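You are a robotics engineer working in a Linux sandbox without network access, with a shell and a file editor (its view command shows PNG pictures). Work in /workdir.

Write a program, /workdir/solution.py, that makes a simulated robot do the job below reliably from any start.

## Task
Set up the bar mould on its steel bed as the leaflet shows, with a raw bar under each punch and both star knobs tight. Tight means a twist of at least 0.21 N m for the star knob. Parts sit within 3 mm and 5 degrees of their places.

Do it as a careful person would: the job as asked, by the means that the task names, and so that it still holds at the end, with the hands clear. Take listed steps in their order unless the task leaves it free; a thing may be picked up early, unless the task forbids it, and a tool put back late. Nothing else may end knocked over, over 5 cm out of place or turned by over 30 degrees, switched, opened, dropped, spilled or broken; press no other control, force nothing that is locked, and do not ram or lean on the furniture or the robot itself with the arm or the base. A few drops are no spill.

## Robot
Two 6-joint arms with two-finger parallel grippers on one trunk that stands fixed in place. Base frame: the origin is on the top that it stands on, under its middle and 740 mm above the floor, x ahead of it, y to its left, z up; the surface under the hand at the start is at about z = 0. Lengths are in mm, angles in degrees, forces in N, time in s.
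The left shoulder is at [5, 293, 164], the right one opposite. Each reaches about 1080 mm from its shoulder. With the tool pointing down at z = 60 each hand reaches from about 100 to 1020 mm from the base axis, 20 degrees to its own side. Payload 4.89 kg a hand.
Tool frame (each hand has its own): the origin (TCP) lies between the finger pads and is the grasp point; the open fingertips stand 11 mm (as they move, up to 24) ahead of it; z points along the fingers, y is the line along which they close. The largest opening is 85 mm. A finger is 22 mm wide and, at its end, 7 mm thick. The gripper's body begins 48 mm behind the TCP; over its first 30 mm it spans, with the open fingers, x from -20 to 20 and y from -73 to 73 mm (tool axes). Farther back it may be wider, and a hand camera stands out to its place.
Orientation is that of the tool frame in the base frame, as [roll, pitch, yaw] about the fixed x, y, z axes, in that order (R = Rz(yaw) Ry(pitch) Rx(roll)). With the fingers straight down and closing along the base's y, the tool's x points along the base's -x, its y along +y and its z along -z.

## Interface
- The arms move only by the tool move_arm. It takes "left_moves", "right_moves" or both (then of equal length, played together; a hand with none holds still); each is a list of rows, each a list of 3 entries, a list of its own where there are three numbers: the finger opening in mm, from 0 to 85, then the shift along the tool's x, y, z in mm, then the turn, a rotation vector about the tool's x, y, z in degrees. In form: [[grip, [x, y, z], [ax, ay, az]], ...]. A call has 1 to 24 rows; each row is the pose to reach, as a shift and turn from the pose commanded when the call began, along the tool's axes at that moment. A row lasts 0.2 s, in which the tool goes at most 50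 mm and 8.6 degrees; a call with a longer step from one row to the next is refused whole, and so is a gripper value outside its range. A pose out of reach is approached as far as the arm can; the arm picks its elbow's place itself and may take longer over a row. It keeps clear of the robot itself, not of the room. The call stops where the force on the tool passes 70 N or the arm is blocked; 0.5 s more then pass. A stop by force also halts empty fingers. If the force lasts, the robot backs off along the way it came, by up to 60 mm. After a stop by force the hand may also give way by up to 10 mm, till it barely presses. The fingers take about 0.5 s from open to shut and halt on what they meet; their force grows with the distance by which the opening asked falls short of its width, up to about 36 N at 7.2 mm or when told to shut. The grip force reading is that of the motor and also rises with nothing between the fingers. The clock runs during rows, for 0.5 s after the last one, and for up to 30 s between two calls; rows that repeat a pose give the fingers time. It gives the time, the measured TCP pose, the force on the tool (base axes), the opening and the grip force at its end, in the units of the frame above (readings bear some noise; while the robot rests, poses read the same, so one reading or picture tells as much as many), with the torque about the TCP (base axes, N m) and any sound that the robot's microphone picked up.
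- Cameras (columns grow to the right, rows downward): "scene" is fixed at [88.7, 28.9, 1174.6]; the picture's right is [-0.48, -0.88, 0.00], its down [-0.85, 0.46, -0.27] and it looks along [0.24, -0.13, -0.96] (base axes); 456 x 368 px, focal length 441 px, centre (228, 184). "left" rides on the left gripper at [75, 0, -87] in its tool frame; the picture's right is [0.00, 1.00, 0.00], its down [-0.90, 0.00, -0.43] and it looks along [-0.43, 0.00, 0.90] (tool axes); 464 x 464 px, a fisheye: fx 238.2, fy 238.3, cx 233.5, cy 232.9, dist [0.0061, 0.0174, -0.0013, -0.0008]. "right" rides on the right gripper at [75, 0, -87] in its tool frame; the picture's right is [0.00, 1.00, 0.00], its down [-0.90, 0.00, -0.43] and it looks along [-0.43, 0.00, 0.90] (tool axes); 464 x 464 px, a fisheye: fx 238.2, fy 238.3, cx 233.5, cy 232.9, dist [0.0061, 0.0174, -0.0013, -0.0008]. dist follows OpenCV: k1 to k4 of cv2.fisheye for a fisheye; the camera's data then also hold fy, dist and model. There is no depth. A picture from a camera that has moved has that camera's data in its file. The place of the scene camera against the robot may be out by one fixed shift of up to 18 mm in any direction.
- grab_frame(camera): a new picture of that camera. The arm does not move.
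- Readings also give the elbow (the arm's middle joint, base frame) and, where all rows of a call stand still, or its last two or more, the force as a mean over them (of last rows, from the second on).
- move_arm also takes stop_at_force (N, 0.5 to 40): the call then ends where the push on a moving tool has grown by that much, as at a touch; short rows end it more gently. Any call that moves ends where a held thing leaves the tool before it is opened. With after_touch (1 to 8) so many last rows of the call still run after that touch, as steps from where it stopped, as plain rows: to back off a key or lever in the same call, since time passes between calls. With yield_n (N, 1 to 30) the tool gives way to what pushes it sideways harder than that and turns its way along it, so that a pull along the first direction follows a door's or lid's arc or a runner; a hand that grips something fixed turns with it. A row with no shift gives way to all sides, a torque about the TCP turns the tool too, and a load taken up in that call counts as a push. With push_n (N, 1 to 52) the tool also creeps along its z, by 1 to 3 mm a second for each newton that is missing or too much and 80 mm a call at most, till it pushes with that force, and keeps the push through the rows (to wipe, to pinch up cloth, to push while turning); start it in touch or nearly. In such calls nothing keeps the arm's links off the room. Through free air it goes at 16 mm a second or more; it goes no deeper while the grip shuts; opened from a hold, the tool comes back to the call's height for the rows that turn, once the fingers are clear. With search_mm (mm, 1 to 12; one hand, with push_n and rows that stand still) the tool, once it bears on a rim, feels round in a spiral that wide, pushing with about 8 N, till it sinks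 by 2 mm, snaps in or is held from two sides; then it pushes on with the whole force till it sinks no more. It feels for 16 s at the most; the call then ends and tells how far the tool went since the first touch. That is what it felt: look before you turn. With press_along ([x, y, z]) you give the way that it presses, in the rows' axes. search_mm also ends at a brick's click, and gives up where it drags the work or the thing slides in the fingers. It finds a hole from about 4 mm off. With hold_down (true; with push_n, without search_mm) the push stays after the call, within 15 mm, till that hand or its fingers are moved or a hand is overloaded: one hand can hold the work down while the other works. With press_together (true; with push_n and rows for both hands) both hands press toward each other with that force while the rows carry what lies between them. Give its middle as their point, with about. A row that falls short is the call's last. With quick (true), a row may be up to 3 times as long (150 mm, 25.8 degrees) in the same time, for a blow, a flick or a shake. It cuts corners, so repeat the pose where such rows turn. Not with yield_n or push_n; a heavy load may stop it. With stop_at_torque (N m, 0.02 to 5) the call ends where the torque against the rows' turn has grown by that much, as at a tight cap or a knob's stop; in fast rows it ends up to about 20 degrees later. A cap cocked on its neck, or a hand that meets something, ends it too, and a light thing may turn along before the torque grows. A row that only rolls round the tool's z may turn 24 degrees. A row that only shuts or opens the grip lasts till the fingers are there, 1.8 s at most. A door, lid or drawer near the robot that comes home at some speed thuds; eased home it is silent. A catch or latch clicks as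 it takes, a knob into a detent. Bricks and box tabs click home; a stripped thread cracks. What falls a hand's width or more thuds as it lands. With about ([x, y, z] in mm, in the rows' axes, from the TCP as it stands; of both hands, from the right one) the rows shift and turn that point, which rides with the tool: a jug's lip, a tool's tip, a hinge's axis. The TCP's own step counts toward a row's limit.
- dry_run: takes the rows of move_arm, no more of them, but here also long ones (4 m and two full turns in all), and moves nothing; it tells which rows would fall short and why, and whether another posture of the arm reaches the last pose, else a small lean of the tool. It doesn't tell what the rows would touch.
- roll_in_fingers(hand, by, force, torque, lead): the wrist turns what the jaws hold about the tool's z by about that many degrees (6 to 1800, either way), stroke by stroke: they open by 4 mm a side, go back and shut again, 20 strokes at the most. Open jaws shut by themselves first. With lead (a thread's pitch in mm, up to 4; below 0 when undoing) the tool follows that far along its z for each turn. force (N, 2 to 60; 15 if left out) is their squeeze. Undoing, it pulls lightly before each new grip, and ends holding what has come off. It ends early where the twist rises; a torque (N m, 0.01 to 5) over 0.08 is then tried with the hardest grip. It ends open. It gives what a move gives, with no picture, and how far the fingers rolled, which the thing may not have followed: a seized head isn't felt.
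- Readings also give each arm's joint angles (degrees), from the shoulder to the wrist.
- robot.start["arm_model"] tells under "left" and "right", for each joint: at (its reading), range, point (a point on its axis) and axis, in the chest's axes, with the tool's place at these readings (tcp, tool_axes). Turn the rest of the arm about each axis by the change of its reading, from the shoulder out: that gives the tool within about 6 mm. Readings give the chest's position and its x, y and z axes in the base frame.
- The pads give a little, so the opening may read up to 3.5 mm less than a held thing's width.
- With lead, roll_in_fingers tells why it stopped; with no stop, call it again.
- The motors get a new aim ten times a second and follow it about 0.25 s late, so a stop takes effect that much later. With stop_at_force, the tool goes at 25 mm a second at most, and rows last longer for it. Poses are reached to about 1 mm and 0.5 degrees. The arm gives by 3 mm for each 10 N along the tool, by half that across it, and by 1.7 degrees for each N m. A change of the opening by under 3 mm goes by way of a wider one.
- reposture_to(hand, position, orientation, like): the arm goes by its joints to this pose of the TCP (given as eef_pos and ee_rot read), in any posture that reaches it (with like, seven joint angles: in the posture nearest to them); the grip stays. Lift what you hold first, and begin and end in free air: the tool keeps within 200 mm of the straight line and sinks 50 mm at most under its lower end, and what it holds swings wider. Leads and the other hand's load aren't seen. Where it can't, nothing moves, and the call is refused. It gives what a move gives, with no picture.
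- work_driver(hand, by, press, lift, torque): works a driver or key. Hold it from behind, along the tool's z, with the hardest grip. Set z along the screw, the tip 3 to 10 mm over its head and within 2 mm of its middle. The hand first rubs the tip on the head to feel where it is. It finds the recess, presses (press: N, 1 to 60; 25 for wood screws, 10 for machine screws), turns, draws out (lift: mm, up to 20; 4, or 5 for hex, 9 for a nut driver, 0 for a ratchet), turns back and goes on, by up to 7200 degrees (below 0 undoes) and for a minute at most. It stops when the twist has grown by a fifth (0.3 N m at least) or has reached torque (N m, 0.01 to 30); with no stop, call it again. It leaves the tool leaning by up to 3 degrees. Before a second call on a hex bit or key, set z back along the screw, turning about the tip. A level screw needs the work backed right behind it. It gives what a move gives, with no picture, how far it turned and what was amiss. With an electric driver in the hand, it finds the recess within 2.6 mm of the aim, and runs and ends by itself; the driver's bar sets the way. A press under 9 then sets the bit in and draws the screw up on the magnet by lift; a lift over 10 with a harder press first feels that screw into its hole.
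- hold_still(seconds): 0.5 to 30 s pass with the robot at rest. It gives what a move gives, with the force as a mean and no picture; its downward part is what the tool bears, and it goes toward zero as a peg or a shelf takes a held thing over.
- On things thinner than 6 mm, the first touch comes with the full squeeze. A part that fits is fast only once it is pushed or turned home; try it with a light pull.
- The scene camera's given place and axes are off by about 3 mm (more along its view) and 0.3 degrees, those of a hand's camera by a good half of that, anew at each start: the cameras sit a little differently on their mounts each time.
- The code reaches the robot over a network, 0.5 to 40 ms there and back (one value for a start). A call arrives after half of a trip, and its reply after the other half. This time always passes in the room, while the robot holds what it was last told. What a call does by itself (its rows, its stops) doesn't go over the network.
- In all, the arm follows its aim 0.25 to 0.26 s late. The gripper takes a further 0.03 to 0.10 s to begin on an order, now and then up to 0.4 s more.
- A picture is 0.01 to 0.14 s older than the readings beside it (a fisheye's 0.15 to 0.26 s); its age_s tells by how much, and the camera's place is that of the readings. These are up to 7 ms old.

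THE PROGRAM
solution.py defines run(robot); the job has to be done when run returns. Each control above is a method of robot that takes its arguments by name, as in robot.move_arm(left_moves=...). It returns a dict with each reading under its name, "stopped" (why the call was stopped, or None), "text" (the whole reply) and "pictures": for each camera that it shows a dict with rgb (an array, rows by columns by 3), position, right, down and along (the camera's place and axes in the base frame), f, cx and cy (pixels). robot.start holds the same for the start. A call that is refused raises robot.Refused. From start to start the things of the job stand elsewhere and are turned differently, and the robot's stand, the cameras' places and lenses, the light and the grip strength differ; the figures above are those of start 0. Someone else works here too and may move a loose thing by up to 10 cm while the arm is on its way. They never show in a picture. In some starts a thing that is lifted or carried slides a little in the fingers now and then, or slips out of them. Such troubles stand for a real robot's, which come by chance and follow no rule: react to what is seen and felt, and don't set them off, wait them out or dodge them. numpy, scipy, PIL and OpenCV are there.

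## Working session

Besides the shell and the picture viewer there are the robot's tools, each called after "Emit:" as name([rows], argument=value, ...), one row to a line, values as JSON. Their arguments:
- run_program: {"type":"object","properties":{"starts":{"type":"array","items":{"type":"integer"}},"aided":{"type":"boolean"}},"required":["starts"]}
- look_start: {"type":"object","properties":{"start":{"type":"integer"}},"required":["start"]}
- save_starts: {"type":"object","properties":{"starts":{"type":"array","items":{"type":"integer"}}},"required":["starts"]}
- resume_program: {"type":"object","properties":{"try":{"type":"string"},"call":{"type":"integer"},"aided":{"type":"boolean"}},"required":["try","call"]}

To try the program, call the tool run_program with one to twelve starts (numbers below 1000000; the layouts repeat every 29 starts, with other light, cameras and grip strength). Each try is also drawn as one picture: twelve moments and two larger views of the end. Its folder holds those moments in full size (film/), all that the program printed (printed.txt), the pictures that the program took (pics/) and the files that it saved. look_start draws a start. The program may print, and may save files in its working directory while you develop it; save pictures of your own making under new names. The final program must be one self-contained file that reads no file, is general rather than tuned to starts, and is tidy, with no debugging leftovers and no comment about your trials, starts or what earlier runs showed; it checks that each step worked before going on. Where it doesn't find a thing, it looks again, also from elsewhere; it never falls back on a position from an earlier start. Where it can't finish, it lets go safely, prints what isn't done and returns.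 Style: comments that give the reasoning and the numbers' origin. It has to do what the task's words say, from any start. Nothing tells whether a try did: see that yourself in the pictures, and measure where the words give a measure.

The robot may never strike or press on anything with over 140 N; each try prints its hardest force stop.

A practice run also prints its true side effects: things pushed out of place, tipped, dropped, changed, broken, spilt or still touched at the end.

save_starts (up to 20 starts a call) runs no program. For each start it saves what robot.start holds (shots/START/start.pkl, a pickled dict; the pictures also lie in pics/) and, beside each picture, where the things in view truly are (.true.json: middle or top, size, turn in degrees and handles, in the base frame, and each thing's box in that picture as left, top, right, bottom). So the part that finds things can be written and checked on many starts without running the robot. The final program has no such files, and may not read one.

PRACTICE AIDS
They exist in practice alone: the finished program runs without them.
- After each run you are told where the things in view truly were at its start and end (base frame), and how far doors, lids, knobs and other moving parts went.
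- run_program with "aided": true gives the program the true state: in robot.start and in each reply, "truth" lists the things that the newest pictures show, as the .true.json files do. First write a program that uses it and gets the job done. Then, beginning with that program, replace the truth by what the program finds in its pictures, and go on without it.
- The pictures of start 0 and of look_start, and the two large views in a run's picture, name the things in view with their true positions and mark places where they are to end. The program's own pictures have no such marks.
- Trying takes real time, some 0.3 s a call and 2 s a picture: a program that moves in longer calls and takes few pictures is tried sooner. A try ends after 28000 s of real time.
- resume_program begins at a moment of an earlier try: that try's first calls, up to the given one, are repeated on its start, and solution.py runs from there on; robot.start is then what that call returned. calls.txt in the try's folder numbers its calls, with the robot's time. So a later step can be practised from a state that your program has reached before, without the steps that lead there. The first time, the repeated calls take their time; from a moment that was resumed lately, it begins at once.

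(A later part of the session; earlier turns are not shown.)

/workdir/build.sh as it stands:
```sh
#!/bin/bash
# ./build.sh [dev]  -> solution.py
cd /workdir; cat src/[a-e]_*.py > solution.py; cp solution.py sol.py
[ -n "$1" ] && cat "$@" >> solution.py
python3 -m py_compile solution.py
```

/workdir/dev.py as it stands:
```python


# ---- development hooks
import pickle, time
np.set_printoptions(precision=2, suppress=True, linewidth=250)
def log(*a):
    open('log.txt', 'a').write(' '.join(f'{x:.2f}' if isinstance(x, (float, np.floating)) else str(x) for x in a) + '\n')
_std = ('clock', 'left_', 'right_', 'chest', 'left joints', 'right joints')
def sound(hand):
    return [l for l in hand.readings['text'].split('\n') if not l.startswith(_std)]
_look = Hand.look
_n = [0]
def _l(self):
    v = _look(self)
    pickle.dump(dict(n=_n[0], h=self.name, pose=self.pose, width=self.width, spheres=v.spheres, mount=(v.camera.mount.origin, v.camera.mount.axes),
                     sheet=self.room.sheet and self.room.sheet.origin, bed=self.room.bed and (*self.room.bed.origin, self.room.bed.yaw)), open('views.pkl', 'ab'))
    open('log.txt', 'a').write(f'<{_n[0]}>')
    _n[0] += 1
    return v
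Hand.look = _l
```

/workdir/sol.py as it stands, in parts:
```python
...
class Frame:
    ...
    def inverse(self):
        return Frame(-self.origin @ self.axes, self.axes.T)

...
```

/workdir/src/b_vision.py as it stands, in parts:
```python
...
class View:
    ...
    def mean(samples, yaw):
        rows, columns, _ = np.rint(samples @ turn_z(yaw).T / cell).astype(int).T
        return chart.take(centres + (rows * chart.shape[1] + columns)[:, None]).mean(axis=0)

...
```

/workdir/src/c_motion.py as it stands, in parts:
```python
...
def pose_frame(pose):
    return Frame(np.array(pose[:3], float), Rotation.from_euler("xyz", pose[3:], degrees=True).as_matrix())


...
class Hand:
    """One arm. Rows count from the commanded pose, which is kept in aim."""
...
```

```bash
cd /workdir && cat src/b_vision.py
```

```text
# ------------------------------------------------------------------- seeing

class Camera:
    """A hand's fisheye camera: its lens, and its mount in the tool frame."""

    def __init__(self, picture, tool):
        self.focal = np.array([picture["f"], picture["fy"]])
        self.centre = np.array([picture["cx"], picture["cy"]])
        self.bend = np.r_[picture["dist"][::-1], 1.0]
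        axes = np.column_stack([picture[key] for key in ("right", "down", "along")])
        given = Frame(np.array(picture["position"]), Rotation.from_matrix(axes).as_matrix())
        self.given_mount = self.mount = tool.inverse() @ given
        self.shape = picture["rgb"].shape[:2]
        flat = (np.dstack(np.indices(self.shape)[::-1]) - self.centre) / self.focal
        radius = np.linalg.norm(flat, axis=2, keepdims=True) + 1e-9
        angle = radius
        for _ in range(8):
            angle = radius / np.polyval(self.bend, angle ** 2)
        self.rays = np.dstack([flat / radius * np.sin(angle), np.cos(angle)]).astype(np.float32)
        self.lit = angle[..., 0] < 1.0    # the picture is black beyond 60 degrees

    def project(self, points):
        """Pixels of points given in the tool frame."""
        seen = self.mount.inner(points)
        radius = np.linalg.norm(seen[..., :2], axis=-1, keepdims=True) + 1e-9
        angle = np.arctan2(radius, seen[..., 2:])
        return self.centre + self.focal * seen[..., :2] * angle * np.polyval(self.bend, angle ** 2) / radius

    def past_fingers(self, opening):
        """The pixels that the gripper itself leaves free."""
        gap, tip = opening / 2, fingertip(opening)
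        pad = lattice((-11.5, 11.5), (gap - 0.3, gap + 14), (tip - 42, tip - 20, tip + 1))
        links = np.vstack([lattice((-20, 20), (gap + 1, gap + 16), [tip - 37]),
                           lattice((-15, 15), [gap + 37], [tip - 44]),
                           lattice((-20, 20), (6, 78), (-70, -100))])
        body = lattice((-20, 20, 60), (-40, 0, 40), (-100,)), lattice((-20, 20), (-40, 0, 40), (-47,))
        free = self.lit.astype(np.uint8)
        for solid in (pad, pad * [1, -1, 1], links, links * [1, -1, 1], np.vstack(body)):
            cv2.fillConvexPoly(free, cv2.convexHull(self.project(solid).round().astype(np.int32)), 0)
        return free > 0


def ramp(value, zero, one):
    return np.clip((value - zero) / (one - zero), 0, 1)


def sample(image, pixels, mode=cv2.INTER_LINEAR):
    """The image at an array of pixels (rows by columns by 2); 0 outside it."""
    return cv2.remap(image, np.ascontiguousarray(pixels, np.float32), None, mode)


# Weights on (R, G, B), in table colours, that make a part stand out from what
# is around it. They sum to 0 where they can, so that shadows leave no edge.
CONTRAST = {"blue": (-1, 0, 1), "brass": (1, 0, -1), "wood": (1, 0, -1), "paste": (1, -0.5, -0.5),
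            "red": (1, -1, 0), "steel": (-1.5, 0, 2), "dark": (-0.5, -0.3, 0)}


class View:
    """One picture of a hand camera, with where the tool stood."""

    def __init__(self, rgb, camera, tool, opening, spheres, room):
        self.camera, self.tool, self.opening = camera, tool, opening
        self.spheres, self.room = spheres, room
        self.rgb = rgb.astype(np.float32) + 4    # keeps ratios calm in black

    @property
    def eye(self):
        return self.tool @ self.camera.mount

    def project(self, points):
        return self.camera.project(self.tool.inner(points))

    @cached_property
    def clear(self):
        """1 at the pixels where the robot is not in the way, else 0."""
        free = self.camera.past_fingers(self.opening)
        for centre, radius in zip(self.eye.inner(self.spheres[:, :3]), self.spheres[:, 3]):
            tangent = np.sqrt(max(centre @ centre - radius ** 2, 1.0))
            free &= self.camera.rays @ centre.astype(np.float32) < tangent
        return free.astype(np.float32)

    def behind_leaflet(self, points):
        if self.room.sheet is None:
            return np.zeros(points.shape[:-1], bool)
        eye, far = self.room.sheet.inner(self.eye.origin), self.room.sheet.inner(points)
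        across, up, _ = np.moveaxis(eye + (far - eye) * eye[2] / (eye[2] - far[..., 2:] + 1e-6), -1, 0)
        return (eye[2] * far[..., 2] < 0) & (abs(across) < SHEET_WIDTH / 2 + 6) & (up < SHEET_LENGTH + 10)

    @cached_property
    def balanced(self):
        """The picture in units of the table's colour: that takes out light and cast."""
        rays = self.camera.rays[::3, ::3] @ self.eye.axes.T
        floor = self.eye.origin - rays * self.eye.origin[2] / np.minimum(rays[..., 2:], -0.01)
        free = self.clear[::3, ::3] > 0
        table = free & self.room.on_table(floor) & ~self.behind_leaflet(floor)
        pixels = self.rgb[::3, ::3][table if table.sum() > 100 else free]
        return self.rgb / np.median(pixels[pixels[:, 2] >= np.percentile(pixels[:, 2], 70)], axis=0)

    @cached_property
    def tones(self):
        logs = np.log(self.balanced)
        light, red, blue = logs[..., 1], logs[..., 0] - logs[..., 1], logs[..., 2] - logs[..., 1]
        return light, red, blue, np.degrees(np.arctan2(red, -blue)), np.hypot(red, blue)

    def likeness(self, colour):
        """How well each pixel fits a colour, from 0 to 1.

        The bounds lie between the materials' measured log ratios (R/G, B/G): wood
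        (.16, -.2), paste (.37, -.3), brass (.2, -.5), steel and paper (-.05, .13)."""
        light, red, blue, hue, strength = self.tones
        grey = ramp(blue - red, 0.04, 0.11) * ramp(strength, 0.4, 0.3)
        return {
            "blue": lambda: ramp(blue - red, 0.45, 0.7),
            "red": lambda: ramp(red, 0.25, 0.4) * ramp(hue, 68, 80),
            "brass": lambda: ramp(strength, 0.15, 0.3) * ramp(hue, 35, 29) * ramp(hue, -10, 0),
            "wood": lambda: ramp(strength, 0.09, 0.16) * ramp(hue, 26, 32) * ramp(hue, 60, 50)
            * ramp(strength - 0.25 * light, 0.58, 0.48),
            "paste": lambda: ramp(strength, 0.24, 0.36) * ramp(hue, 39, 45) * ramp(hue, 72, 62),
            "walnut": lambda: ramp(hue, 55, 65) * ramp(hue, 170, 150) * ramp(light, -0.3, -0.5)
            * ramp(strength, 0.45, 0.35),
            "dark": lambda: ramp(light - 2 * (blue - red), -0.35, -0.6) * ramp(strength, 0.4, 0.3)
            * ramp(red, 0.08, 0.02) * np.maximum(grey, ramp(light, -0.8, -1.1)),
            "steel": lambda: grey * ramp(light, -1.0, -0.7) * ramp(red, 0.04, 0.0),
            "table": lambda: ramp(strength, 0.065, 0.03) * ramp(light, -0.9, -0.7),
        }[colour]().astype(np.float32)

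    def contrast(self, colour):
        return self.balanced @ np.array(CONTRAST[colour], np.float32)


def floor_grid(area, height, cell, spare=0):
    """Points on a level plane; the area is (x from, x to, y from, y to)."""
    x, y = np.mgrid[area[0]:area[1] + spare:cell, area[2]:area[3] + spare:cell]
    return np.dstack([x, y, np.full(x.shape, float(height))])


def lay_flat(views, colour, area, height, cell):
    """The views' mean likeness to a colour, laid onto a level plane."""
    coarse = floor_grid(area, height, 4 * cell, 4 * cell)    # the geometry is smooth
    refine = np.dstack(np.indices(floor_grid(area, height, cell).shape[:2])[::-1]) / 4
    votes = weights = np.float32(0)
    for view in views:
        way = view.eye.origin - coarse
        distance = np.linalg.norm(way, axis=2)
        worth = (way[..., 2] / distance) ** 4 * 300 / distance * ~view.behind_leaflet(coarse)    # steep and near
        pixels = sample(view.project(coarse).astype(np.float32), refine)
        weight = sample(view.clear, pixels) * sample(worth.astype(np.float32), refine)
        votes, weights = votes + weight * sample(view.likeness(colour), pixels), weights + weight
    return votes / (weights + 0.004)


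def find_leaflet(views):
    """The sheet's frame: origin mid of its lower edge, y up its slope.

    It is the patch of its width that is not table, with bare table in front of
    it and on both sides."""
    area, cell = (400, 860, -500, 500), 4
    bare = lay_flat(views, "table", area, 0, cell)
    deep, wide = int(0.4 * STAND_DEPTH / cell), int(SHEET_WIDTH / cell)
    mask = np.zeros((deep + 3, wide + 6), np.float32)
    mask[:3] = 0.5 / mask[:3].size
    mask[3:, :3] = mask[3:, -3:] = 0.25 / mask[3:, :3].size
    mask[3:, 3:-3] = -1 / (deep * wide)
    score = cv2.filter2D(bare, -1, mask, anchor=(wide // 2 + 3, 3), borderType=cv2.BORDER_CONSTANT)
    if score.max() < 0.3:
        return None
    front = floor_grid(area, 0, cell)[np.unravel_index(score.argmax(), score.shape)]
    return level(*front, -90).nudged([0, -cell, 0, np.degrees(SHEET_LEAN), 0, 0])


def footprint(kind):
    """Sample points of a kind's top face, and of a band round it."""
    if kind is KNOB:
        ring = np.array([turn_z(angle)[:, 0] for angle in range(0, 360, 15)])
        return np.vstack([7 * ring, 13 * ring]), 21 * ring
    x, y = kind.length / 2, kind.width / 2
    face = lattice(spread(1.5 - x, x - 1.5, x / 12), np.linspace(1.5 - y, y - 1.5, 2 if y < 5 else 4), [0])
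    beside = lattice(spread(-x, x, x / 12), (-y - 4, y + 4), [0])
    return face, np.vstack([beside, lattice((-x - 4, x + 4), np.linspace(1.5 - y, y - 1.5, 3 + int(y / 6)), [0])])


def search(views, kind, height, area, least=0.45, cell=2.0):
    """Things of a kind with their tops at that height, the likeliest first.

    On the plane of the tops all views agree on a top face; their mean is matched
    with the kind's footprint at each place and turn."""
    chart = lay_flat(views, kind.colour, area, height, cell)
    points = floor_grid(area, height, cell)
    tried = (cv2.dilate(chart, np.ones((3, 3))) > least) & views[0].room.on_table(points)
    rim = int(np.hypot(kind.length, kind.width) / 2 / cell) + 6
    chart, centres, points = np.pad(chart, rim), np.flatnonzero(np.pad(tried, rim)), points[tried]
    yaws = [0] if kind is KNOB else np.arange(0, 180, 2)
    face, band = footprint(kind)

    def mean(samples, yaw):
        rows, columns, _ = np.rint(samples @ turn_z(yaw).T / cell).astype(int).T
        return chart.take(centres + (rows * chart.shape[1] + columns)[:, None]).mean(axis=0)

    scores = np.array([mean(face, yaw) - mean(band, yaw) for yaw in yaws])
    best, found = scores.max(axis=0), []
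    while best.max(initial=0) > least and len(found) < kind.count + 4:
        at = best.argmax()
        found.append(Thing(kind, level(*points[at], yaws[scores[:, at].argmax()]), float(best[at])))
        near = abs(found[-1].frame.inner(points))
        best[(near[:, 0] < 0.75 * kind.length) & (near[:, 1] < kind.width + 8)] = 0
    return found


def outline(kind, eye):
    """Points on a kind's silhouette seen from eye (in its own frame), with
    their outward directions and the number of the side that each is on."""
    points, normals, sides = [], [], []
    if kind is KNOB:
        for lobe, angle in product(range(5), np.arange(-40, 41, 10)):
            normal = turn_z(72 * lobe + angle)[:, 0]
            point = LOBE_AT * turn_z(72 * lobe)[:, 0] + LOBE_RADIUS * normal - 2 * UP
            if (eye - point) @ normal < 0.05 * eye[2]:
                points.append(point), normals.append(normal), sides.append(0)
        return np.array(points), np.array(normals), np.array(sides)
    halves = (kind.length / 2, kind.width / 2)
    for side in range(4):
        normal, along, _ = turn_z(90 * side).T
        out, half = halves[side % 2], halves[1 - side % 2]
        # Where a side's face shows, the silhouette is its lower edge; but steel
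        # mirrors the table, so that only its top stands out.
        shows = eye @ normal > out and kind.colour != "steel"
        for place in spread(-half + min(2.5, half / 2), half - min(2.5, half / 2), min(3, half / 4)):
            slotted = kind is BLOCK and side == 1 and min(abs(place - np.r_[DIVIDER_SLOTS, WALL_SLOTS])) < 7
            if not slotted:
                points.append(out * normal + place * along - shows * kind.height * UP)
                normals.append(normal), sides.append(side)
    return np.array(points), np.array(normals), np.array(sides)


@dataclass
class Edges:
    """Where a thing's outline points were found in a view."""
    view: View
    points: np.ndarray    # in the thing's frame
    sides: np.ndarray
    pixels: np.ndarray
    normals: np.ndarray    # in the picture
    sharp: np.ndarray      # whether there was an edge at all

    def misses(self, frame):
        return ((self.view.project(frame.outer(self.points)) - self.pixels) * self.normals).sum(axis=1)


def find_edges(view, kind, frame, reach):
    """Look up to reach pixels across the expected outline for the part's edge."""
    points, normals, sides = outline(kind, frame.inner(view.eye.origin))
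    pixels = view.project(frame.outer(points))
    along = view.project(frame.outer(points + 0.5 * np.cross(UP, normals))) - pixels
    along /= np.linalg.norm(along, axis=1, keepdims=True)
    outward = along[:, ::-1] * [-1, 1]
    steps = np.arange(-reach - 1, reach + 1.1, 0.25)
    lines = pixels[:, None] + steps[:, None] * outward[:, None]
    contrast = view.contrast(kind.colour)
    profile = np.mean([sample(contrast, lines + k * along[:, None], cv2.INTER_CUBIC) for k in (-1, 0, 1)], axis=0)
    free = sample(view.clear, lines) > 0.99
    fall = (profile[:, :-8] - profile[:, 8:]) * (free[:, :-8] & free[:, 8:])    # over two pixels
    steps = steps[4:-4]
    peak = np.clip((fall * (1 - 0.5 * (steps / reach) ** 2)).argmax(axis=1), 2, len(steps) - 3)
    around = peak[:, None] + np.arange(-2, 3)
    top = np.take_along_axis(fall, around, axis=1)
    curve = np.minimum(top[:, 0] - 2 * top[:, 2] + top[:, 4], -1e-6)
    offset = steps[peak] + 0.5 * np.clip((top[:, 0] - top[:, 4]) / (2 * curve), -1, 1)
    middle = free.shape[1] // 2
    keep = free[:, middle - 6:middle + 7].all(axis=1)
    return Edges(view, points[keep], sides[keep], (pixels + offset[:, None] * outward)[keep],
                 outward[keep], top[keep, 2] > 0.03)


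ON_TABLE = (8, 8, 0.01, 0.01, 0.01, 8)    # how unsure a frame is: shifts, turns


def fit(views, kind, frame, doubt=ON_TABLE, reaches=(8, 4, 2)):
    """Refine a thing's frame from its edges. Gives the frame and, for each of
    its four sides, the share of points that fit (nan for a side out of view)."""
    change = np.zeros(6)
    for reach in reaches:
        edges = [find_edges(view, kind, frame.nudged(change), reach) for view in views]

        def misses(change):
            moved = frame.nudged(change)
            return np.concatenate([e.misses(moved)[e.sharp] for e in edges] + [0.5 * change / doubt])

        change = least_squares(misses, change, loss="soft_l1", f_scale=0.3, x_scale=doubt).x
    frame = frame.nudged(change)
    good = np.concatenate([e.sharp & (abs(e.misses(frame)) < 1.3) for e in edges])
    sides = np.concatenate([e.sides for e in edges])
    return frame, np.array([good[sides == k].mean() if (sides == k).sum() > 1 else np.nan for k in range(4)])


def calibrate(views, bed):
    """Find the bed's frame and the cameras' true mounts together.

    A mount's error turns with the hand and the bed does not, so views from
    all sides tell them apart. The priors are the mounts' stated errors."""
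    cameras = list({id(view.camera): view.camera for view in views}.values())
    doubt = np.r_[ON_TABLE, np.tile([2, 2, 2, 0.2, 0.2, 0.2], len(cameras))]

    def apply(change):
        for camera, part in zip(cameras, change[6:].reshape(-1, 6)):
            camera.mount = camera.given_mount.nudged(part)
        return bed.nudged(change[:6])

    change = np.zeros(len(doubt))
    for reach in (8, 4, 2):
        edges = [find_edges(view, BED, apply(change), reach) for view in views]

        def misses(change):
            moved = apply(change)    # lower edges are left out: they blend into their shadow
            return np.concatenate([e.misses(moved)[e.sharp & (e.points[:, 2] == 0)] for e in edges]
                                  + [0.5 * change / doubt])

        change = least_squares(misses, change, loss="soft_l1", f_scale=0.3, x_scale=doubt).x
    return apply(change), np.median(abs(misses(change)))
```

```bash
cd /workdir && cat src/c_motion.py
```

```text
# ------------------------------------------------------------------- moving

class Setback(Exception):
    """A step did not work; it may be tried again after a fresh look."""


def upright(x, y, z, heading):
    """A pose (place, roll, pitch, yaw) with the fingers straight down. The
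    heading is that of the tool's x, the side on which its camera stands."""
    return np.array([x, y, z, 180.0, 0.0, heading])


def pose_frame(pose):
    return Frame(np.array(pose[:3], float), Rotation.from_euler("xyz", pose[3:], degrees=True).as_matrix())


def at_height(pose, z):
    return np.r_[pose[:2], z, pose[3:]]


def shifted(pose, shift):
    return np.r_[pose[:3] + shift, pose[3:]]


class Hand:
    """One arm. Rows count from the commanded pose, which is kept in aim."""

    def __init__(self, name, robot, readings, room):
        self.name, self.side, self.base = name, SIDE[name], ARM_BASE[name]
        self.robot, self.readings, self.room = robot, readings, room
        self.aim = upright(0, 0, 0, 180)
        self.aim, self.aim_samples, self.grip = self.pose, 1, OPEN
        self.camera = Camera(robot.start["pictures"][name], self.tool)

    def reading(self, key):
        return np.array(self.readings[f"{self.name}_{key}"], float)

    @property
    def pose(self):
        angles = self.aim[3:] + wrap(self.reading("ee_rot") - self.aim[3:])
        return np.r_[self.reading("eef_pos"), angles]

    @property
    def tool(self):
        return pose_frame(self.pose)

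    @property
    def width(self):
        return float(self.reading("width"))

    def neutral_heading(self, place):
        """The heading at which the wrist's last joint is in mid range."""
        forward, aside = np.asarray(place[:2]) - self.base
        swing = np.arctan2(-self.side * aside, forward) - np.arcsin(min(WRIST_OFFSET / np.hypot(forward, aside), 1))
        return 180 - self.side * np.degrees(swing)

    def pose_of(self, tool):
        """A tool frame as a pose, with the heading that the wrist can reach."""
        roll, pitch, yaw = Rotation.from_matrix(tool.axes).as_euler("xyz", degrees=True)
        neutral = self.neutral_heading(tool.origin)
        return np.r_[tool.origin, roll % 360, pitch, neutral + wrap(yaw - neutral)]

    def may_reach(self, pose):
        """A quick test; upright, the wrist meets the arm's own base within 250 mm."""
        return (254 < np.linalg.norm(pose[:2] - self.base) < 890
                and abs(pose[5] - self.neutral_heading(pose)) < 168)

    def rows(self, poses):
        start = pose_frame(self.aim).inverse()
        steps = [start @ pose_frame(pose) for pose in poses]
        return {self.name + "_moves": [
            [float(self.grip), step.origin.tolist(), Rotation.from_matrix(step.axes).as_rotvec(degrees=True).tolist()]
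            for step in steps]}

    def can_follow(self, poses):
        halves = [half for pair in zip([self.aim, *poses], poses) for half in (np.mean(pair, axis=0), pair[1])]
        return "would fall short" not in self.robot.dry_run(**self.rows(halves))["text"]

    def note(self, reply, aim=None):
        """Take in a reply. Without an aim the call chose its own end."""
        self.readings.update(reply)
        if aim is not None:
            self.aim = np.array(aim, float)
        miss = self.pose - self.aim
        if aim is None or reply["stopped"] or np.abs(miss).max() > 12:
            self.aim, self.aim_samples = self.pose, 0
        return reply

    def play(self, poses, **options):
        reply = self.robot.move_arm(**self.rows(poses), **options)
        return self.note(reply, None if "push_n" in options else poses[-1])

    def go(self, *waypoints, pace=30.0):
        """Through free air, easing in and out; pace is the mean step of a row."""
        for goal in waypoints:
            while True:
                way = goal - self.aim
                count = int(max(np.linalg.norm(way[:3]) / pace, np.abs(way[3:]).sum() / 5.5)) + 1
                legs = -(-count // 22)
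                shares = np.linspace(0, 1, -(-count // legs) + 1)[1:]
                poses = [self.aim + way / legs * s * s * (3 - 2 * s) for s in shares]
                reply = self.play(poses + poses[-1:])
                miss = self.pose - poses[-1]
                if reply["stopped"] or np.abs(miss).max() > 5:
                    self.note(reply)
                    raise Setback(f"the {self.name} arm was held up ({reply['stopped'] or 'out of reach'})")
                # The arm ends about 0.4 mm off at random: the mean of many ends is its aim.
                self.aim_samples += 1
                self.aim = self.aim + miss / min(self.aim_samples, 10)
                if legs == 1:
                    break

    def feel(self, goal, force, step=2.5):
        """Creep to a pose; tells whether a touch of that force stopped it."""
        count = int(np.clip(np.linalg.norm(goal[:3] - self.aim[:3]) / step + 1, 1, 24))
        return bool(self.play(np.linspace(self.aim, goal, count + 1)[1:], stop_at_force=force)["stopped"])

        self.grip = float(np.clip(opening, 0, OPEN))
        self.play([self.aim] * 3)

    def look(self):
        rgb = self.robot.grab_frame(camera=self.name)["pictures"][self.name]["rgb"]
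        return View(rgb, self.camera, self.tool, min(self.width, OPEN), body_spheres(self.readings), self.room)


def gripper_boxes(opening):
    """The hand as boxes in the tool frame: (x from, to, |y| from, to, z from, to)."""
    gap, tip = opening / 2, fingertip(opening)
    return np.array([
        (-11, 11, -1, gap + 7, tip - 6, tip),               # fingertips
        (-11, 11, -1, gap + 13, tip - 40, tip - 6),         # fingers
        (-14, 14, -1, gap + 36, tip - 58, tip - 40),        # knuckles
        (-20, 20, -1, gap + 16, tip - 58, tip - 38),        # inner links
        (-20, 20, -1, min(gap + 55, 75), -100, tip - 58),   # outer links
        (-42, 42, -1, 42, -200, -70),                       # body
        (-62, 62, -1, 62, -310, -190),                      # wrist
        (40, 100, -1, 20, -130, -72)])                      # camera


def box_gap(points, boxes):
    """The least distance of any point from any box; below 0 inside one."""
    points = np.column_stack([points[:, 0], abs(points[:, 1]), points[:, 2]])
    low, high = boxes[:, ::2], boxes[:, 1::2]
    points = points[((points > low.min(axis=0) - 30) & (points < high.max(axis=0) + 30)).all(axis=1)]
    beyond = np.maximum(low - points[:, None], points[:, None] - high)
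    return (np.linalg.norm(np.maximum(beyond, 0), axis=2) + np.minimum(beyond.max(axis=2), 0)).min(initial=30)


def part_box(kind):
    return np.array([(-kind.length / 2, kind.length / 2, -1, kind.width / 2, -kind.height, 0)])


def top_points(kind, frame):
    points = lattice(spread(-kind.length / 2, kind.length / 2, 6), spread(-kind.width / 2, kind.width / 2, 6), [0])
    if kind is KNOB:
        points *= np.minimum(1, 17 / (np.linalg.norm(points, axis=1, keepdims=True) + 1e-6))
    return frame.outer(points)


# ------------------------------------------------------------ the workplace

@dataclass(eq=False)
class Seat:
    """A part's place in the mould: its frame, seen from the bed's."""
    kind: Kind
    frame: Frame
    travel: float    # how far it sinks after it meets pins, slots or studs
    filled: bool = False


def mould_seats():
    """The seats in the leaflet's order. Plates go in from the middle outward,
    so that the fingers have a neighbour on one side only."""
    plate, bar = WALL.height, RAW.height
    punch = bar + PUNCH.height
    clamp = punch + CLAMP.height
    stud = STUD_TOP - BED.height
    return ([Seat(BLOCK, level(s * (PIN_X - HOLE_BACK), 0, BLOCK.height, s * 90), PIN_TOP - BED.height) for s in (1, -1)]
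            + [Seat(DIVIDER, level(0, y, plate), plate) for y in DIVIDER_SLOTS]
            + [Seat(WALL, level(0, y, plate), plate) for y in WALL_SLOTS]
            + [Seat(RAW, level(0, y, bar), plate) for y in CHANNELS]
            + [Seat(PUNCH, level(0, y, punch), plate - bar) for y in CHANNELS]
            + [Seat(CLAMP, level(0, 0, clamp, 90), stud - punch)]
            + [Seat(KNOB, level(0, s * STUD_Y, clamp + KNOB.height), stud - clamp) for s in (1, -1)])


class Room:
    """What is known of the table and the things on it."""

    def __init__(self):
        self.sheet = self.bed = None
        self.things = []     # the rack and the parts that are not fitted yet
        self.seats = mould_seats()

    @property
    def area(self):
        """The table's top; the leaflet stands in the middle of its far edge."""
        if self.sheet is None:
            return -60, 480, -480, 480
        x, y, _ = self.sheet.origin
        return -60, x + STAND_DEPTH - 10, y - TABLE_WIDTH / 2 + 30, y + TABLE_WIDTH / 2 - 30

    def on_table(self, points):
        x, y = points[..., 0], points[..., 1]
        near, far, right, left = self.area
        inside = (x > near) & (x < far - 15) & (y > right + 25) & (y < left - 25)
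        if self.sheet is None:
            return inside
        return inside & ((x < self.sheet.origin[0] - 8) | (abs(y - self.sheet.origin[1]) > SHEET_WIDTH / 2 + 8))

    def obstacles(self, but=None):
        """Points on everything that a hand coming from above could meet."""
        clouds = [top_points(thing.kind, thing.frame) for thing in self.things if thing is not but]
        clouds += [top_points(seat.kind, self.bed @ seat.frame) for seat in self.seats if seat.filled and seat is not but]
        studs = lattice((-4, 4), (-STUD_Y - 4, 4 - STUD_Y, STUD_Y - 4, STUD_Y + 4), spread(0, STUD_TOP - BED.height, 5))
        sheet = lattice(spread(-SHEET_WIDTH / 2 - 6, SHEET_WIDTH / 2 + 6, 12), spread(0, SHEET_LENGTH + 6, 12), [4])
        _, far, right, left = self.area
        wall = lattice([far + 10], spread(right, left, 25), spread(0, 600, 25))
        return np.vstack(clouds + [top_points(BED, self.bed), self.bed.outer(studs), self.sheet.outer(sheet), wall])
```

```bash
cd /workdir && cat src/d_job.py
```

```text
# ------------------------------------------------------------------ the job

CARRY_Z = 150.0    # a held part then clears the studs and knobs by 10 mm or more
FINGERS_DOWN = np.diag([1.0, -1.0, -1.0])
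IN_FINGERS = (6, 0.7, 2, 0.3, 2, 0.7)    # a part can slide and pivot between the pads


def side_park(hand):
    return upright(330, 370 * hand.side, 300, 180)


def high_park(hand):
    """Swings the shoulder back, so that the other hand can work at this arm's base."""
    return upright(150, 10 * hand.side, 630, 180)


def survey_poses(hand):
    """Views of the hand's half of the table, all above the leaflet's top."""
    near = upright(250, 130 * hand.side, 280, 180)
    near[4] = -15
    return [side_park(hand), upright(570, 330 * hand.side, 310, 180), upright(480, 80 * hand.side, 310, 180), near]


@dataclass
class Plan:
    """One way to take a thing to a seat."""
    hand: Hand
    thing: Thing
    hold: Frame       # the tool, seen from the part
    spin: float       # of the part in its seat, where its symmetry allows one
    opening: float
    cost: float = 0.0

    @property
    def pick(self):
        return self.hand.pose_of(self.thing.frame @ self.hold)


class Job:
    def __init__(self, robot):
        self.robot, self.room, readings = robot, Room(), dict(robot.start)
        self.hands = [Hand(name, robot, readings, self.room) for name in SIDE]

    def other(self, hand):
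        return self.hands[hand is self.hands[0]]

    # ---- getting about

    def path_gap(self, hand, poses, obstacles, load):
        gap = 30.0
        for start, end in zip([hand.aim, *poses], poses):
            count = int(max(np.linalg.norm(end[:3] - start[:3]) / 15, abs(end[5] - start[5]) / 8)) + 2
            for pose in np.linspace(start, end, count):
                tool = pose_frame(pose)
                gap = min(gap, box_gap(tool.inner(obstacles), gripper_boxes(min(hand.width, OPEN))))
                if load:
                    held, spheres = tool @ load.frame, body_spheres(hand.readings)
                    gap = min(gap, box_gap(held.inner(obstacles), part_box(load.kind)))
                    spine = held.outer(lattice(spread(-load.kind.length / 2, load.kind.length / 2, 20), [0], [-10]))
                    gap = min(gap, (np.linalg.norm(spine[:, None] - spheres[:, :3], axis=2) - spheres[:, 3]).min() - 5)
        return gap

    def route(self, hand, goal, load=None, then=()):
        """Waypoints to a pose that keep clear of the leaflet, the wall and the robot."""
        start, z = hand.aim, max(hand.aim[2], goal[2])
        front = self.room.sheet.origin[0] - 110
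        hub = lambda heading: upright(min(front, 380), 120 * hand.side, z, heading)
        back = lambda pose: np.r_[min(pose[0], front), pose[1], z, pose[3:]]
        over = lambda pose: at_height(pose, max(z, 340))
        routes = [[goal], [back(start), back(goal), goal], [hub(start[5]), hub(goal[5]), goal],
                  [back(start), hub(start[5]), hub(goal[5]), back(goal), goal], [over(start), over(goal), goal]]
        obstacles = self.room.obstacles()
        obstacles = obstacles[obstacles[:, 2] > 95]
        gaps = []
        for poses in routes:
            gaps.append(self.path_gap(hand, poses, obstacles, load))
            if gaps[-1] > 15 and hand.can_follow([*poses, *then]):
                return poses
        for k in np.argsort(gaps)[::-1]:
            if 0 < gaps[k] <= 15 and hand.can_follow([*routes[k], *then]):
                return routes[k]
        return None

    def travel(self, hand, goal, load=None):
        if np.abs(hand.aim - goal).max() < 2:
            return
        poses = self.route(hand, goal, load)
        if poses is None:
            raise Setback(f"no free way for the {hand.name} arm")
        hand.go(*poses)

    def make_room(self, hand, place):
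        """Park the other arm so that this hand can work at a place."""
        other = self.other(hand)
        crowded = place[1] * other.side > 130
        park = high_park(other) if crowded else side_park(other)
        if np.abs(other.aim - park).max() > 5:
            if crowded or other.aim[2] > 500:
                self.travel(hand, side_park(hand))
            self.travel(other, park)

    # ---- finding things

    def sweep(self, hand):
        views = []
        for pose in survey_poses(hand):
            hand.go(pose)
            views.append(hand.look())
        hand.go(side_park(hand))
        return views

    def bed_poses(self, hand):
        """Views of the whole bed from its four sides."""
        poses = [hand.pose_of(self.room.bed @ level(0, 0, 140, yaw) @ Frame(np.array([-40.0, 0, 0]), FINGERS_DOWN))
                 for yaw in range(0, 360, 90)]
        return sorted(filter(hand.may_reach, poses), key=lambda pose: -hand.side * pose[5])

    def first_survey(self):
        room = self.room
        for hand in sorted(self.hands, key=lambda hand: -hand.side * hand.aim[1]):
            hand.go(at_height(hand.aim, max(hand.aim[2], 310)), side_park(hand))
        views = [view for hand in self.hands for view in self.sweep(hand)]
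        room.sheet = find_leaflet(views)
        beds = search(views, BED, BED.height, room.area, cell=3)
        if room.sheet is None or not beds:
            raise Setback("the bed or the leaflet was not seen")
        room.bed = beds[0].frame
        close = []
        for hand in self.hands[::-1]:
            self.make_room(hand, [400, 0])
            for pose in self.bed_poses(hand):
                self.travel(hand, pose)
                close.append(hand.look())
        room.bed, scatter = calibrate(views + close, room.bed)
        log("bed", room.bed.origin, room.bed.yaw, scatter, "sheet", room.sheet.origin)
        self.take_stock(views)

    def take_stock(self, views):
        room = self.room
        room.things = []
        for kind in (RACK, *PARTS):
            heights = [kind.height] + [kind.height + RACK_FLOOR] * (kind in (DIVIDER, WALL))
            found = [thing for height in heights for thing in search(views, kind, height, room.area, 0.3 if kind is RACK else 0.45)]
            kept = []
            for thing in sorted(found, key=lambda thing: -thing.score):
                if all(np.linalg.norm(thing.frame.origin - other.frame.origin) > 25 for other in kept):
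                    kept.append(thing)
            log(kind.name, [(*t.frame.origin.astype(int).tolist(), round(t.frame.yaw), round(t.score, 2)) for t in kept])
            room.things += kept[:kind.count]

    # ---- planning

    def plans(self, seat, things):
        kind, room = seat.kind, self.room
        around_seat = room.obstacles()
        plans = []
        offsets = [0] if kind is KNOB else [d for d in (0, -15, -30, 30, -45, 45, -60, 60) if abs(d) < kind.length / 2 - 15]
        headings = range(0, 360, 36) if kind is KNOB else (0, 180)
        spins = {KNOB: range(0, 360, 30), BLOCK: [0]}.get(kind, (0, 180))
        for thing in things:
            around = room.obstacles(but=thing)
            for heading, offset in product(headings, offsets):
                hold = level(0, 0, 0, heading) @ Frame(np.array([offset, 0, fingertip(kind.width) - kind.bite]), FINGERS_DOWN)
                tool = thing.frame @ hold
                local = tool.inner(around)
                gaps = {play: min(box_gap(local, gripper_boxes(kind.width + 2 * play)), play) for play in (6, 4, 3, 2, 1.5)}
                play = max(gaps, key=gaps.get)
                hover_gap = box_gap(tool.raised(HOVER).inner(around), gripper_boxes(OPEN))
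                if gaps[play] < 0.3 or hover_gap < 3:
                    continue
                for spin in spins:
                    put = room.bed @ seat.frame @ level(0, 0, 0, spin) @ hold
                    put = put.raised(RAW_DROP if kind is RAW else 0)
                    put_gap = box_gap(put.inner(around_seat), gripper_boxes(kind.width + 6))
                    if put_gap < 0.3:
                        continue
                    for hand in self.hands:
                        first, last = hand.pose_of(tool), hand.pose_of(put)
                        if not (hand.may_reach(first) and hand.may_reach(last)):
                            continue
                        cost = (abs(offset + 15) / 15 + 8 / gaps[play] + 4 / put_gap + 20 / hover_gap + abs(first[5] - last[5]) / 120
                                + max(0, -hand.side * first[1]) / 60 + abs(last[5] - hand.neutral_heading(last)) / (60 if kind is KNOB else 200))
                        plans.append(Plan(hand, thing, hold, spin, kind.width + 2 * play, cost))
        return sorted(plans, key=lambda plan: plan.cost)

    def approach(self, seat):
        things = [thing for thing in self.room.things if thing.kind is seat.kind]
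        for plan in self.plans(seat, things)[:40]:
            self.make_room(plan.hand, plan.pick)
            poses = self.route(plan.hand, shifted(plan.pick, HOVER * UP), then=[plan.pick, at_height(plan.pick, CARRY_Z)])
            if poses:
                plan.hand.go(*poses)
                return plan
        raise Setback(f"no way to grip a {seat.kind.name}")

    def fill(self, seat):
        kind, room = seat.kind, self.room
        plan = self.approach(seat)
        hand, thing = plan.hand, plan.thing
        for _ in range(3):
            view = hand.look()
            frame = thing.frame
            if kind is KNOB:
                frame = lobe_turn(view, frame)
            frame, good = fit([view], kind, frame)
            if kind is BLOCK:
                frame = slot_side(view, frame)
            log(kind.name, "seen", frame.origin, frame.yaw, good, "moved", frame.origin - thing.frame.origin)
            thing.frame = frame
            plans = self.plans(seat, [thing])
            plans.sort(key=lambda p: p.cost + 5 * (p.hand is not hand) + abs(p.pick[5] - hand.aim[5]) / 60)
            plan = plans[0]
            if plan.hand is hand and abs(plan.pick[5] - hand.aim[5]) < 40:
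                break
            hand.go(at_height(hand.aim, CARRY_Z))
            hand = plan.hand
            self.make_room(hand, plan.pick)
            self.travel(hand, shifted(plan.pick, HOVER * UP))
        pick = plan.pick
        log("  plan", hand.name, plan.hold.origin, plan.spin, plan.opening, plan.cost)
        hand.grip = plan.opening
        hand.go(shifted(pick, (kind.bite + 6) * UP), pace=10)
        log("  down", hand.feel(pick, 8, 5), hand.pose - pick)
        hand.set_grip(0 if kind is not RAW else kind.width - 4)
        log("  grip", hand.width, hand.reading("grip_force"), hand.reading("force"), hand.pose - pick)
        load = Thing(kind, plan.hold.inverse())
        hand.go(shifted(pick, 25 * UP), pace=8)
        room.things.remove(thing)
        hand.go(at_height(pick, CARRY_Z))
        self.in_hand(hand, load)
        goal = room.bed @ seat.frame @ level(0, 0, 0, plan.spin)
        put = hand.pose_of(goal @ plan.hold)
        self.travel(hand, at_height(put, CARRY_Z), load)
        hand.go(shifted(put, (seat.travel + 12) * UP), pace=15)
        load = self.in_hand(hand, load)
        slide = (plan.hold @ load.frame).origin
        put = hand.pose_of(goal @ level(-slide[0], 0, 0) @ plan.hold)
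        hand.go(shifted(put, (seat.travel + 3) * UP), pace=5)
        if kind is RAW:
            put = shifted(put, RAW_DROP * UP)
        stopped = hand.feel(shifted(put, -(0 if kind is RAW else 1.5) * UP), 8, 2 if kind is not KNOB else 1)
        log("  insert", stopped, hand.pose - put, hand.reading("force"), hand.reading("moment"), sound(hand))
        if kind is KNOB:
            for _ in range(6):
                r = hand.note(self.robot.roll_in_fingers(hand=hand.name, by=1800, lead=1.25, torque=0.35))
                log("  roll", hand.pose - put, r["stopped"], sound(hand), hand.width)
                if r["stopped"] or "twist" in r["text"]:
                    break
        elif hand.pose[2] - put[2] > 2:
            r = hand.play([hand.aim] * 6, push_n=12, search_mm=3)
            log("  search", hand.pose - put, hand.reading("force"), hand.reading("moment"), sound(hand))
        hand.set_grip(kind.width + 6)
        log("  release", hand.pose - put, hand.reading("force"), sound(hand))
        seat.filled = True
        hand.go(upright(*hand.aim[:2], CARRY_Z, hand.aim[5]), pace=20)
        hand.set_grip(OPEN)
        view = hand.look()
        frame, good = fit([view], kind, goal, (2, 2, 4, 0.1, 2, 1), (4, 2))
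        log("  seated", goal.inner(frame.origin), Rotation.from_matrix(goal.axes.T @ frame.axes).as_rotvec(degrees=True), good)
        frame, good = fit([view], BED, room.bed)
        log("  bed", room.bed.inner(frame.origin), frame.yaw - room.bed.yaw, good, hand.readings["clock"])

    def in_hand(self, hand, load):
        view = hand.look()
        frame, good = fit([view], load.kind, hand.tool @ load.frame, IN_FINGERS, (12, 4, 2))
        change = (hand.tool @ load.frame).inverse() @ frame
        log("  held", hand.width, change.origin, Rotation.from_matrix(change.axes).as_rotvec(degrees=True), good, hand.reading("force"))
        return Thing(load.kind, hand.tool.inverse() @ frame)


HOVER = 75.0
RAW_DROP = 27.0


def patch(view, image, frame, points):
    return sample(image, view.project(frame.outer(points))[None])[0]


def lobe_turn(view, frame):
    """The knob's frame, turned so that its x points at a lobe."""
    angles = np.radians(np.arange(0, 360, 5))
    ring = np.column_stack([np.cos(angles), np.sin(angles), 0 * angles])
    dark = patch(view, view.contrast("dark"), frame, 15.7 * ring - 3 * UP)
    return frame @ level(0, 0, 0, np.degrees(np.angle(dark @ np.exp(5j * angles))) / 5)


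def slot_side(view, frame):
    """The block's frame, turned so that its y points to the slotted side."""
    gaps = np.vstack([lattice(np.r_[DIVIDER_SLOTS, WALL_SLOTS], (6, 8, 10), [0]),
                      lattice((-PIN_Y - 1, 1 - PIN_Y, PIN_Y - 1, PIN_Y + 1), (-HOLE_BACK - 1, 1 - HOLE_BACK), [0])])
    both = [frame, frame @ level(0, 0, 0, 180)]
    return min(both, key=lambda side: patch(view, view.contrast("blue"), side, gaps).mean())


def run(robot):
    job = Job(robot)
    job.first_survey()
    for seat in job.room.seats:
        job.fill(seat)
```

```bash
cd /workdir && ls runs/009_start0; cat runs/009_start0/printed.txt | tail -20; tail -12 runs/009_start0/calls.txt | cut -c1-600
```

```text
calls.txt
film
film.png
log.txt
pics
printed.txt
solution.py
views.pkl
Traceback (most recent call last):
  File "solution.py", line 1000, in run
    job.first_survey()
    ~~~~~~~~~~~~~~~~^^
  File "solution.py", line 833, in first_survey
    self.make_room(hand, [400, 0])
    ~~~~~~~~~~~~~~^^^^^^^^^^^^^^^^
  File "solution.py", line 803, in make_room
    self.travel(other, park)
    ~~~~~~~~~~~^^^^^^^^^^^^^
  File "solution.py", line 792, in travel
    raise Setback(f"no free way for the {hand.name} arm")
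<run_path>.Setback: no free way for the right arm
28 37.7 s grab_frame
29 37.7 s dry_run
30 41.8 s move_arm
31 41.8 s grab_frame
32 41.9 s dry_run
33 46.0 s move_arm
34 46.0 s grab_frame
35 46.0 s dry_run
36 46.0 s dry_run
37 46.0 s dry_run
38 46.1 s dry_run
39 46.1 s dry_run
```

```bash
cd /workdir && python3 - <<'E'
import re
s=open('src/c_motion.py').read()
old=s[s.index("    def rows(self, poses):"):s.index("    def can_follow")]
new='''    def rows(self, poses):
        start, rows, turn = pose_frame(self.aim).inverse(), [], np.zeros(3)
        for pose in poses:
            step = start @ pose_frame(pose)
            short = Rotation.from_matrix(step.axes).as_rotvec(degrees=True)
            long = short * (1 - 360 / max(np.linalg.norm(short), 1e-6))    # past half a turn
            turn = min(short, long, key=lambda way: np.linalg.norm(way - turn))
            rows.append([float(self.grip), step.origin.tolist(), turn.tolist()])
        return {self.name + "_moves": rows}

'''
s=s.replace(old,new)
open('src/c_motion.py','w').write(s)
E
cat >> dev.py <<'E'
def _cf(self, poses):
    halves = [half for pair in zip([self.aim, *poses], poses) for half in (np.mean(pair, axis=0), pair[1])]
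    t = self.robot.dry_run(**self.rows(halves))["text"]
    if "would fall short" in t: log("   dry", self.name, self.aim, [p.round().tolist() for p in poses], t[:500])
    return "would fall short" not in t
Hand.can_follow = _cf
E
./build.sh dev.py
```

```text
(no output)
```

Emit:
run_program(starts=[0])

```text
start 0: the program crashed; ended at 120 s after 77 calls; force stops 0; side effects: mould end2 is still touched; picture: runs/010_start0/film.png
truly, at the start (base frame, mm): steel mould bed middle [419.0, -41.0, 41.0], turned -88.0 degrees; slotted end block middle [113.0, 47.0, 15.0], turned 30.0 degrees; slotted end block middle [225.0, 243.0, 15.0], turned -15.0 degrees; brass divider middle [384.0, 241.0, 23.0], turned -94.0 degrees; brass divider middle [422.0, 238.0, 23.0], turned -94.0 degrees; brass divider middle [460.0, 236.0, 23.0], turned -94.0 degrees; thick side wall middle [498.0, 233.0, 23.0], turned -94.0 degrees; thick side wall middle [536.0, 231.0, 23.0], turned -94.0 degrees; raw paste bar middle [142.0, -272.0, 6.0], turned -31.0 degrees; wooden punch middle [402.0, -298.0, 16.0], turned -89.0 degrees; raw paste bar middle [253.0, -312.0, 6.0], turned 88.0 degrees; wooden punch middle [436.0, -284.0, 16.0], turned -90.0 degrees; raw paste bar middle [310.0, -279.0, 6.0], turned 87.0 degrees; wooden punch middle [505.0, -259.0, 16.0], turned -97.0 degrees; raw paste bar middle [357.0, -258.0, 6.0], turned 91.0 degrees; wooden punch middle [674.0, -352.0, 16.0], turned 42.0 degrees
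truly, at the end (base frame, mm): steel mould bed middle [419.0, -41.0, 41.0], turned -88.0 degrees; slotted end block middle [415.0, 54.0, 29.0], turned 92.0 degrees; slotted end block middle [225.0, 243.0, 90.0], turned -15.0 degrees; brass divider middle [384.0, 241.0, 23.0], turned -94.0 degrees; brass divider middle [422.0, 238.0, 23.0], turned -94.0 degrees; brass divider middle [460.0, 236.0, 23.0], turned -94.0 degrees; thick side wall middle [498.0, 233.0, 23.0], turned -94.0 degrees; thick side wall middle [536.0, 231.0, 23.0], turned -94.0 degrees; raw paste bar middle [142.0, -272.0, 6.0], turned -31.0 degrees; wooden punch middle [402.0, -298.0, 16.0], turned -89.0 degrees; raw paste bar middle [253.0, -312.0, 6.0], turned 88.0 degrees; wooden punch middle [436.0, -284.0, 16.0], turned -90.0 degrees; raw paste bar middle [310.0, -279.0, 6.0], turned 87.0 degrees; wooden punch middle [505.0, -259.0, 16.0], turned -97.0 degrees; raw paste bar middle [357.0, -258.0, 6.0], turned 91.0 degrees; wooden punch middle [674.0, -352.0, 16.0], turned 42.0 degrees
Traceback (most recent call last):
  File "solution.py", line 1005, in run
    job.fill(seat)
    ~~~~~~~~^^^^^^
  File "solution.py", line 935, in fill
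    hand.go(at_height(pick, CARRY_Z))
    ~~~~~~~^^^^^^^^^^^^^^^^^^^^^^^^^^
  File "solution.py", line 590, in go
    raise Setback(f"the {self.name} arm was held up ({reply['stopped'] or 'out of reach'})")
<run_path>.Setback: the left arm was held up (stopped in row 4 (left hand): the arm was blocked; the commanded pose is now the measured one)
```

```bash
cd /workdir && cat runs/010_start0/log.txt; tail -12 runs/010_start0/calls.txt
```

```text
<0><1><2><3><4><5><6><7><8><9><10><11><12><13><14><15>bed [419.26 -40.93  12.  ] 92.16 0.12 sheet [564. -52.   0.]
rack [(496, 230, 20, 86, 0.41)]
end block [(114, 46, 30, 120, 0.79), (226, 244, 30, 74, 0.69)]
brass divider [(460, 232, 38, 86, 0.74), (422, 236, 38, 86, 0.74), (384, 240, 30, 86, 0.7)]
side wall [(498, 234, 38, 86, 0.85), (536, 232, 38, 86, 0.79)]
raw bar [(146, -272, 12, 150, 0.75), (356, -256, 12, 92, 0.72), (310, -278, 12, 88, 0.71), (254, -304, 12, 88, 0.68)]
punch [(672, -352, 32, 42, 0.82), (504, -260, 32, 82, 0.81), (436, -282, 32, 90, 0.78), (402, -296, 32, 92, 0.71)]
clamp bar [(252, -100, 14, 90, 0.8)]
star knob [(190, -68, 22, 0, 0.78), (310, 128, 22, 0, 0.75)]
<16>end block seen [112.94  46.55  30.  ] 120.26 [1. 1. 0. 1.] moved [-1.06  0.55 -0.  ]
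  plan left [-15.     0.     4.13] 0 36 3.06
  down False [ 0.    0.31  0.57  0.1   0.1  -0.16]
  grip 24.20 36.2 [0.  0.5 0.3] [ 0.    0.31  0.57  0.1   0.2  -0.16]
<17>  held 24.20 [-0.33 -0.23 -3.47] [ 0.   -0.8   0.24] [1.   1.    nan 0.87] [-0.7 -0.2 -3.1]
<18>  held 24.20 [-0.29 -0.3  -3.47] [-0.   -1.3   0.08] [ 1.  1. nan  1.] [ 1.   0.4 -3.3]
  insert True [-0.01 -0.08  2.65 -0.14  0.18 -0.16] [ 0.4  0.1 -2.6] [ 0.02 -0.05 -0.01] ["stopped in row 11 (left hand): the force on the tool changed by as much as was asked; the commanded pose now lies on the row's line, as far along as the tool got"]
  search [-0.31 -0.68  2.65 -0.04  0.38 -0.06] [-1.   0.2 -2.1] [ 0.02 -0.04 -0.03] ['the left tool went since the first touch: [-0.5, -0.4, 0.1]', 'stopped in row 6 (left hand): it sank and bears again, or is held from two sides; the commanded pose is now the measured one']
  release [-0.31 -0.68  2.65 -0.04  0.38 -0.06] [ 0.5 -0.8  0.2] []
<19>  seated [0.16 0.42 0.42] [-0.   -0.45 -0.17] [1. 1. 1. 1.]
  bed [0.06 0.18 0.  ] -0.02 [1.   1.   0.98 1.  ] 107.10
<20>end block seen [224.99 242.98  30.  ] 74.78 [1.   1.   0.62 1.  ] moved [-1.01 -1.02 -0.  ]
  plan left [-30.     0.     4.13] 0 36 4.64
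  down False [ 0.19 -0.13 -0.03  0.1  -0.2  -0.18]
  grip 24.00 35.8 [-0.6 -0.3  2.5] [ 0.19 -0.13 -0.03  0.   -0.1  -0.18]
66 103.7 s move_arm
67 105.6 s move_arm
68 107.1 s move_arm
69 107.1 s grab_frame
70 107.3 s dry_run
71 112.1 s move_arm
72 112.1 s grab_frame
73 113.9 s move_arm
74 115.7 s move_arm
75 117.0 s move_arm
76 118.5 s move_arm
77 119.7 s move_arm
```

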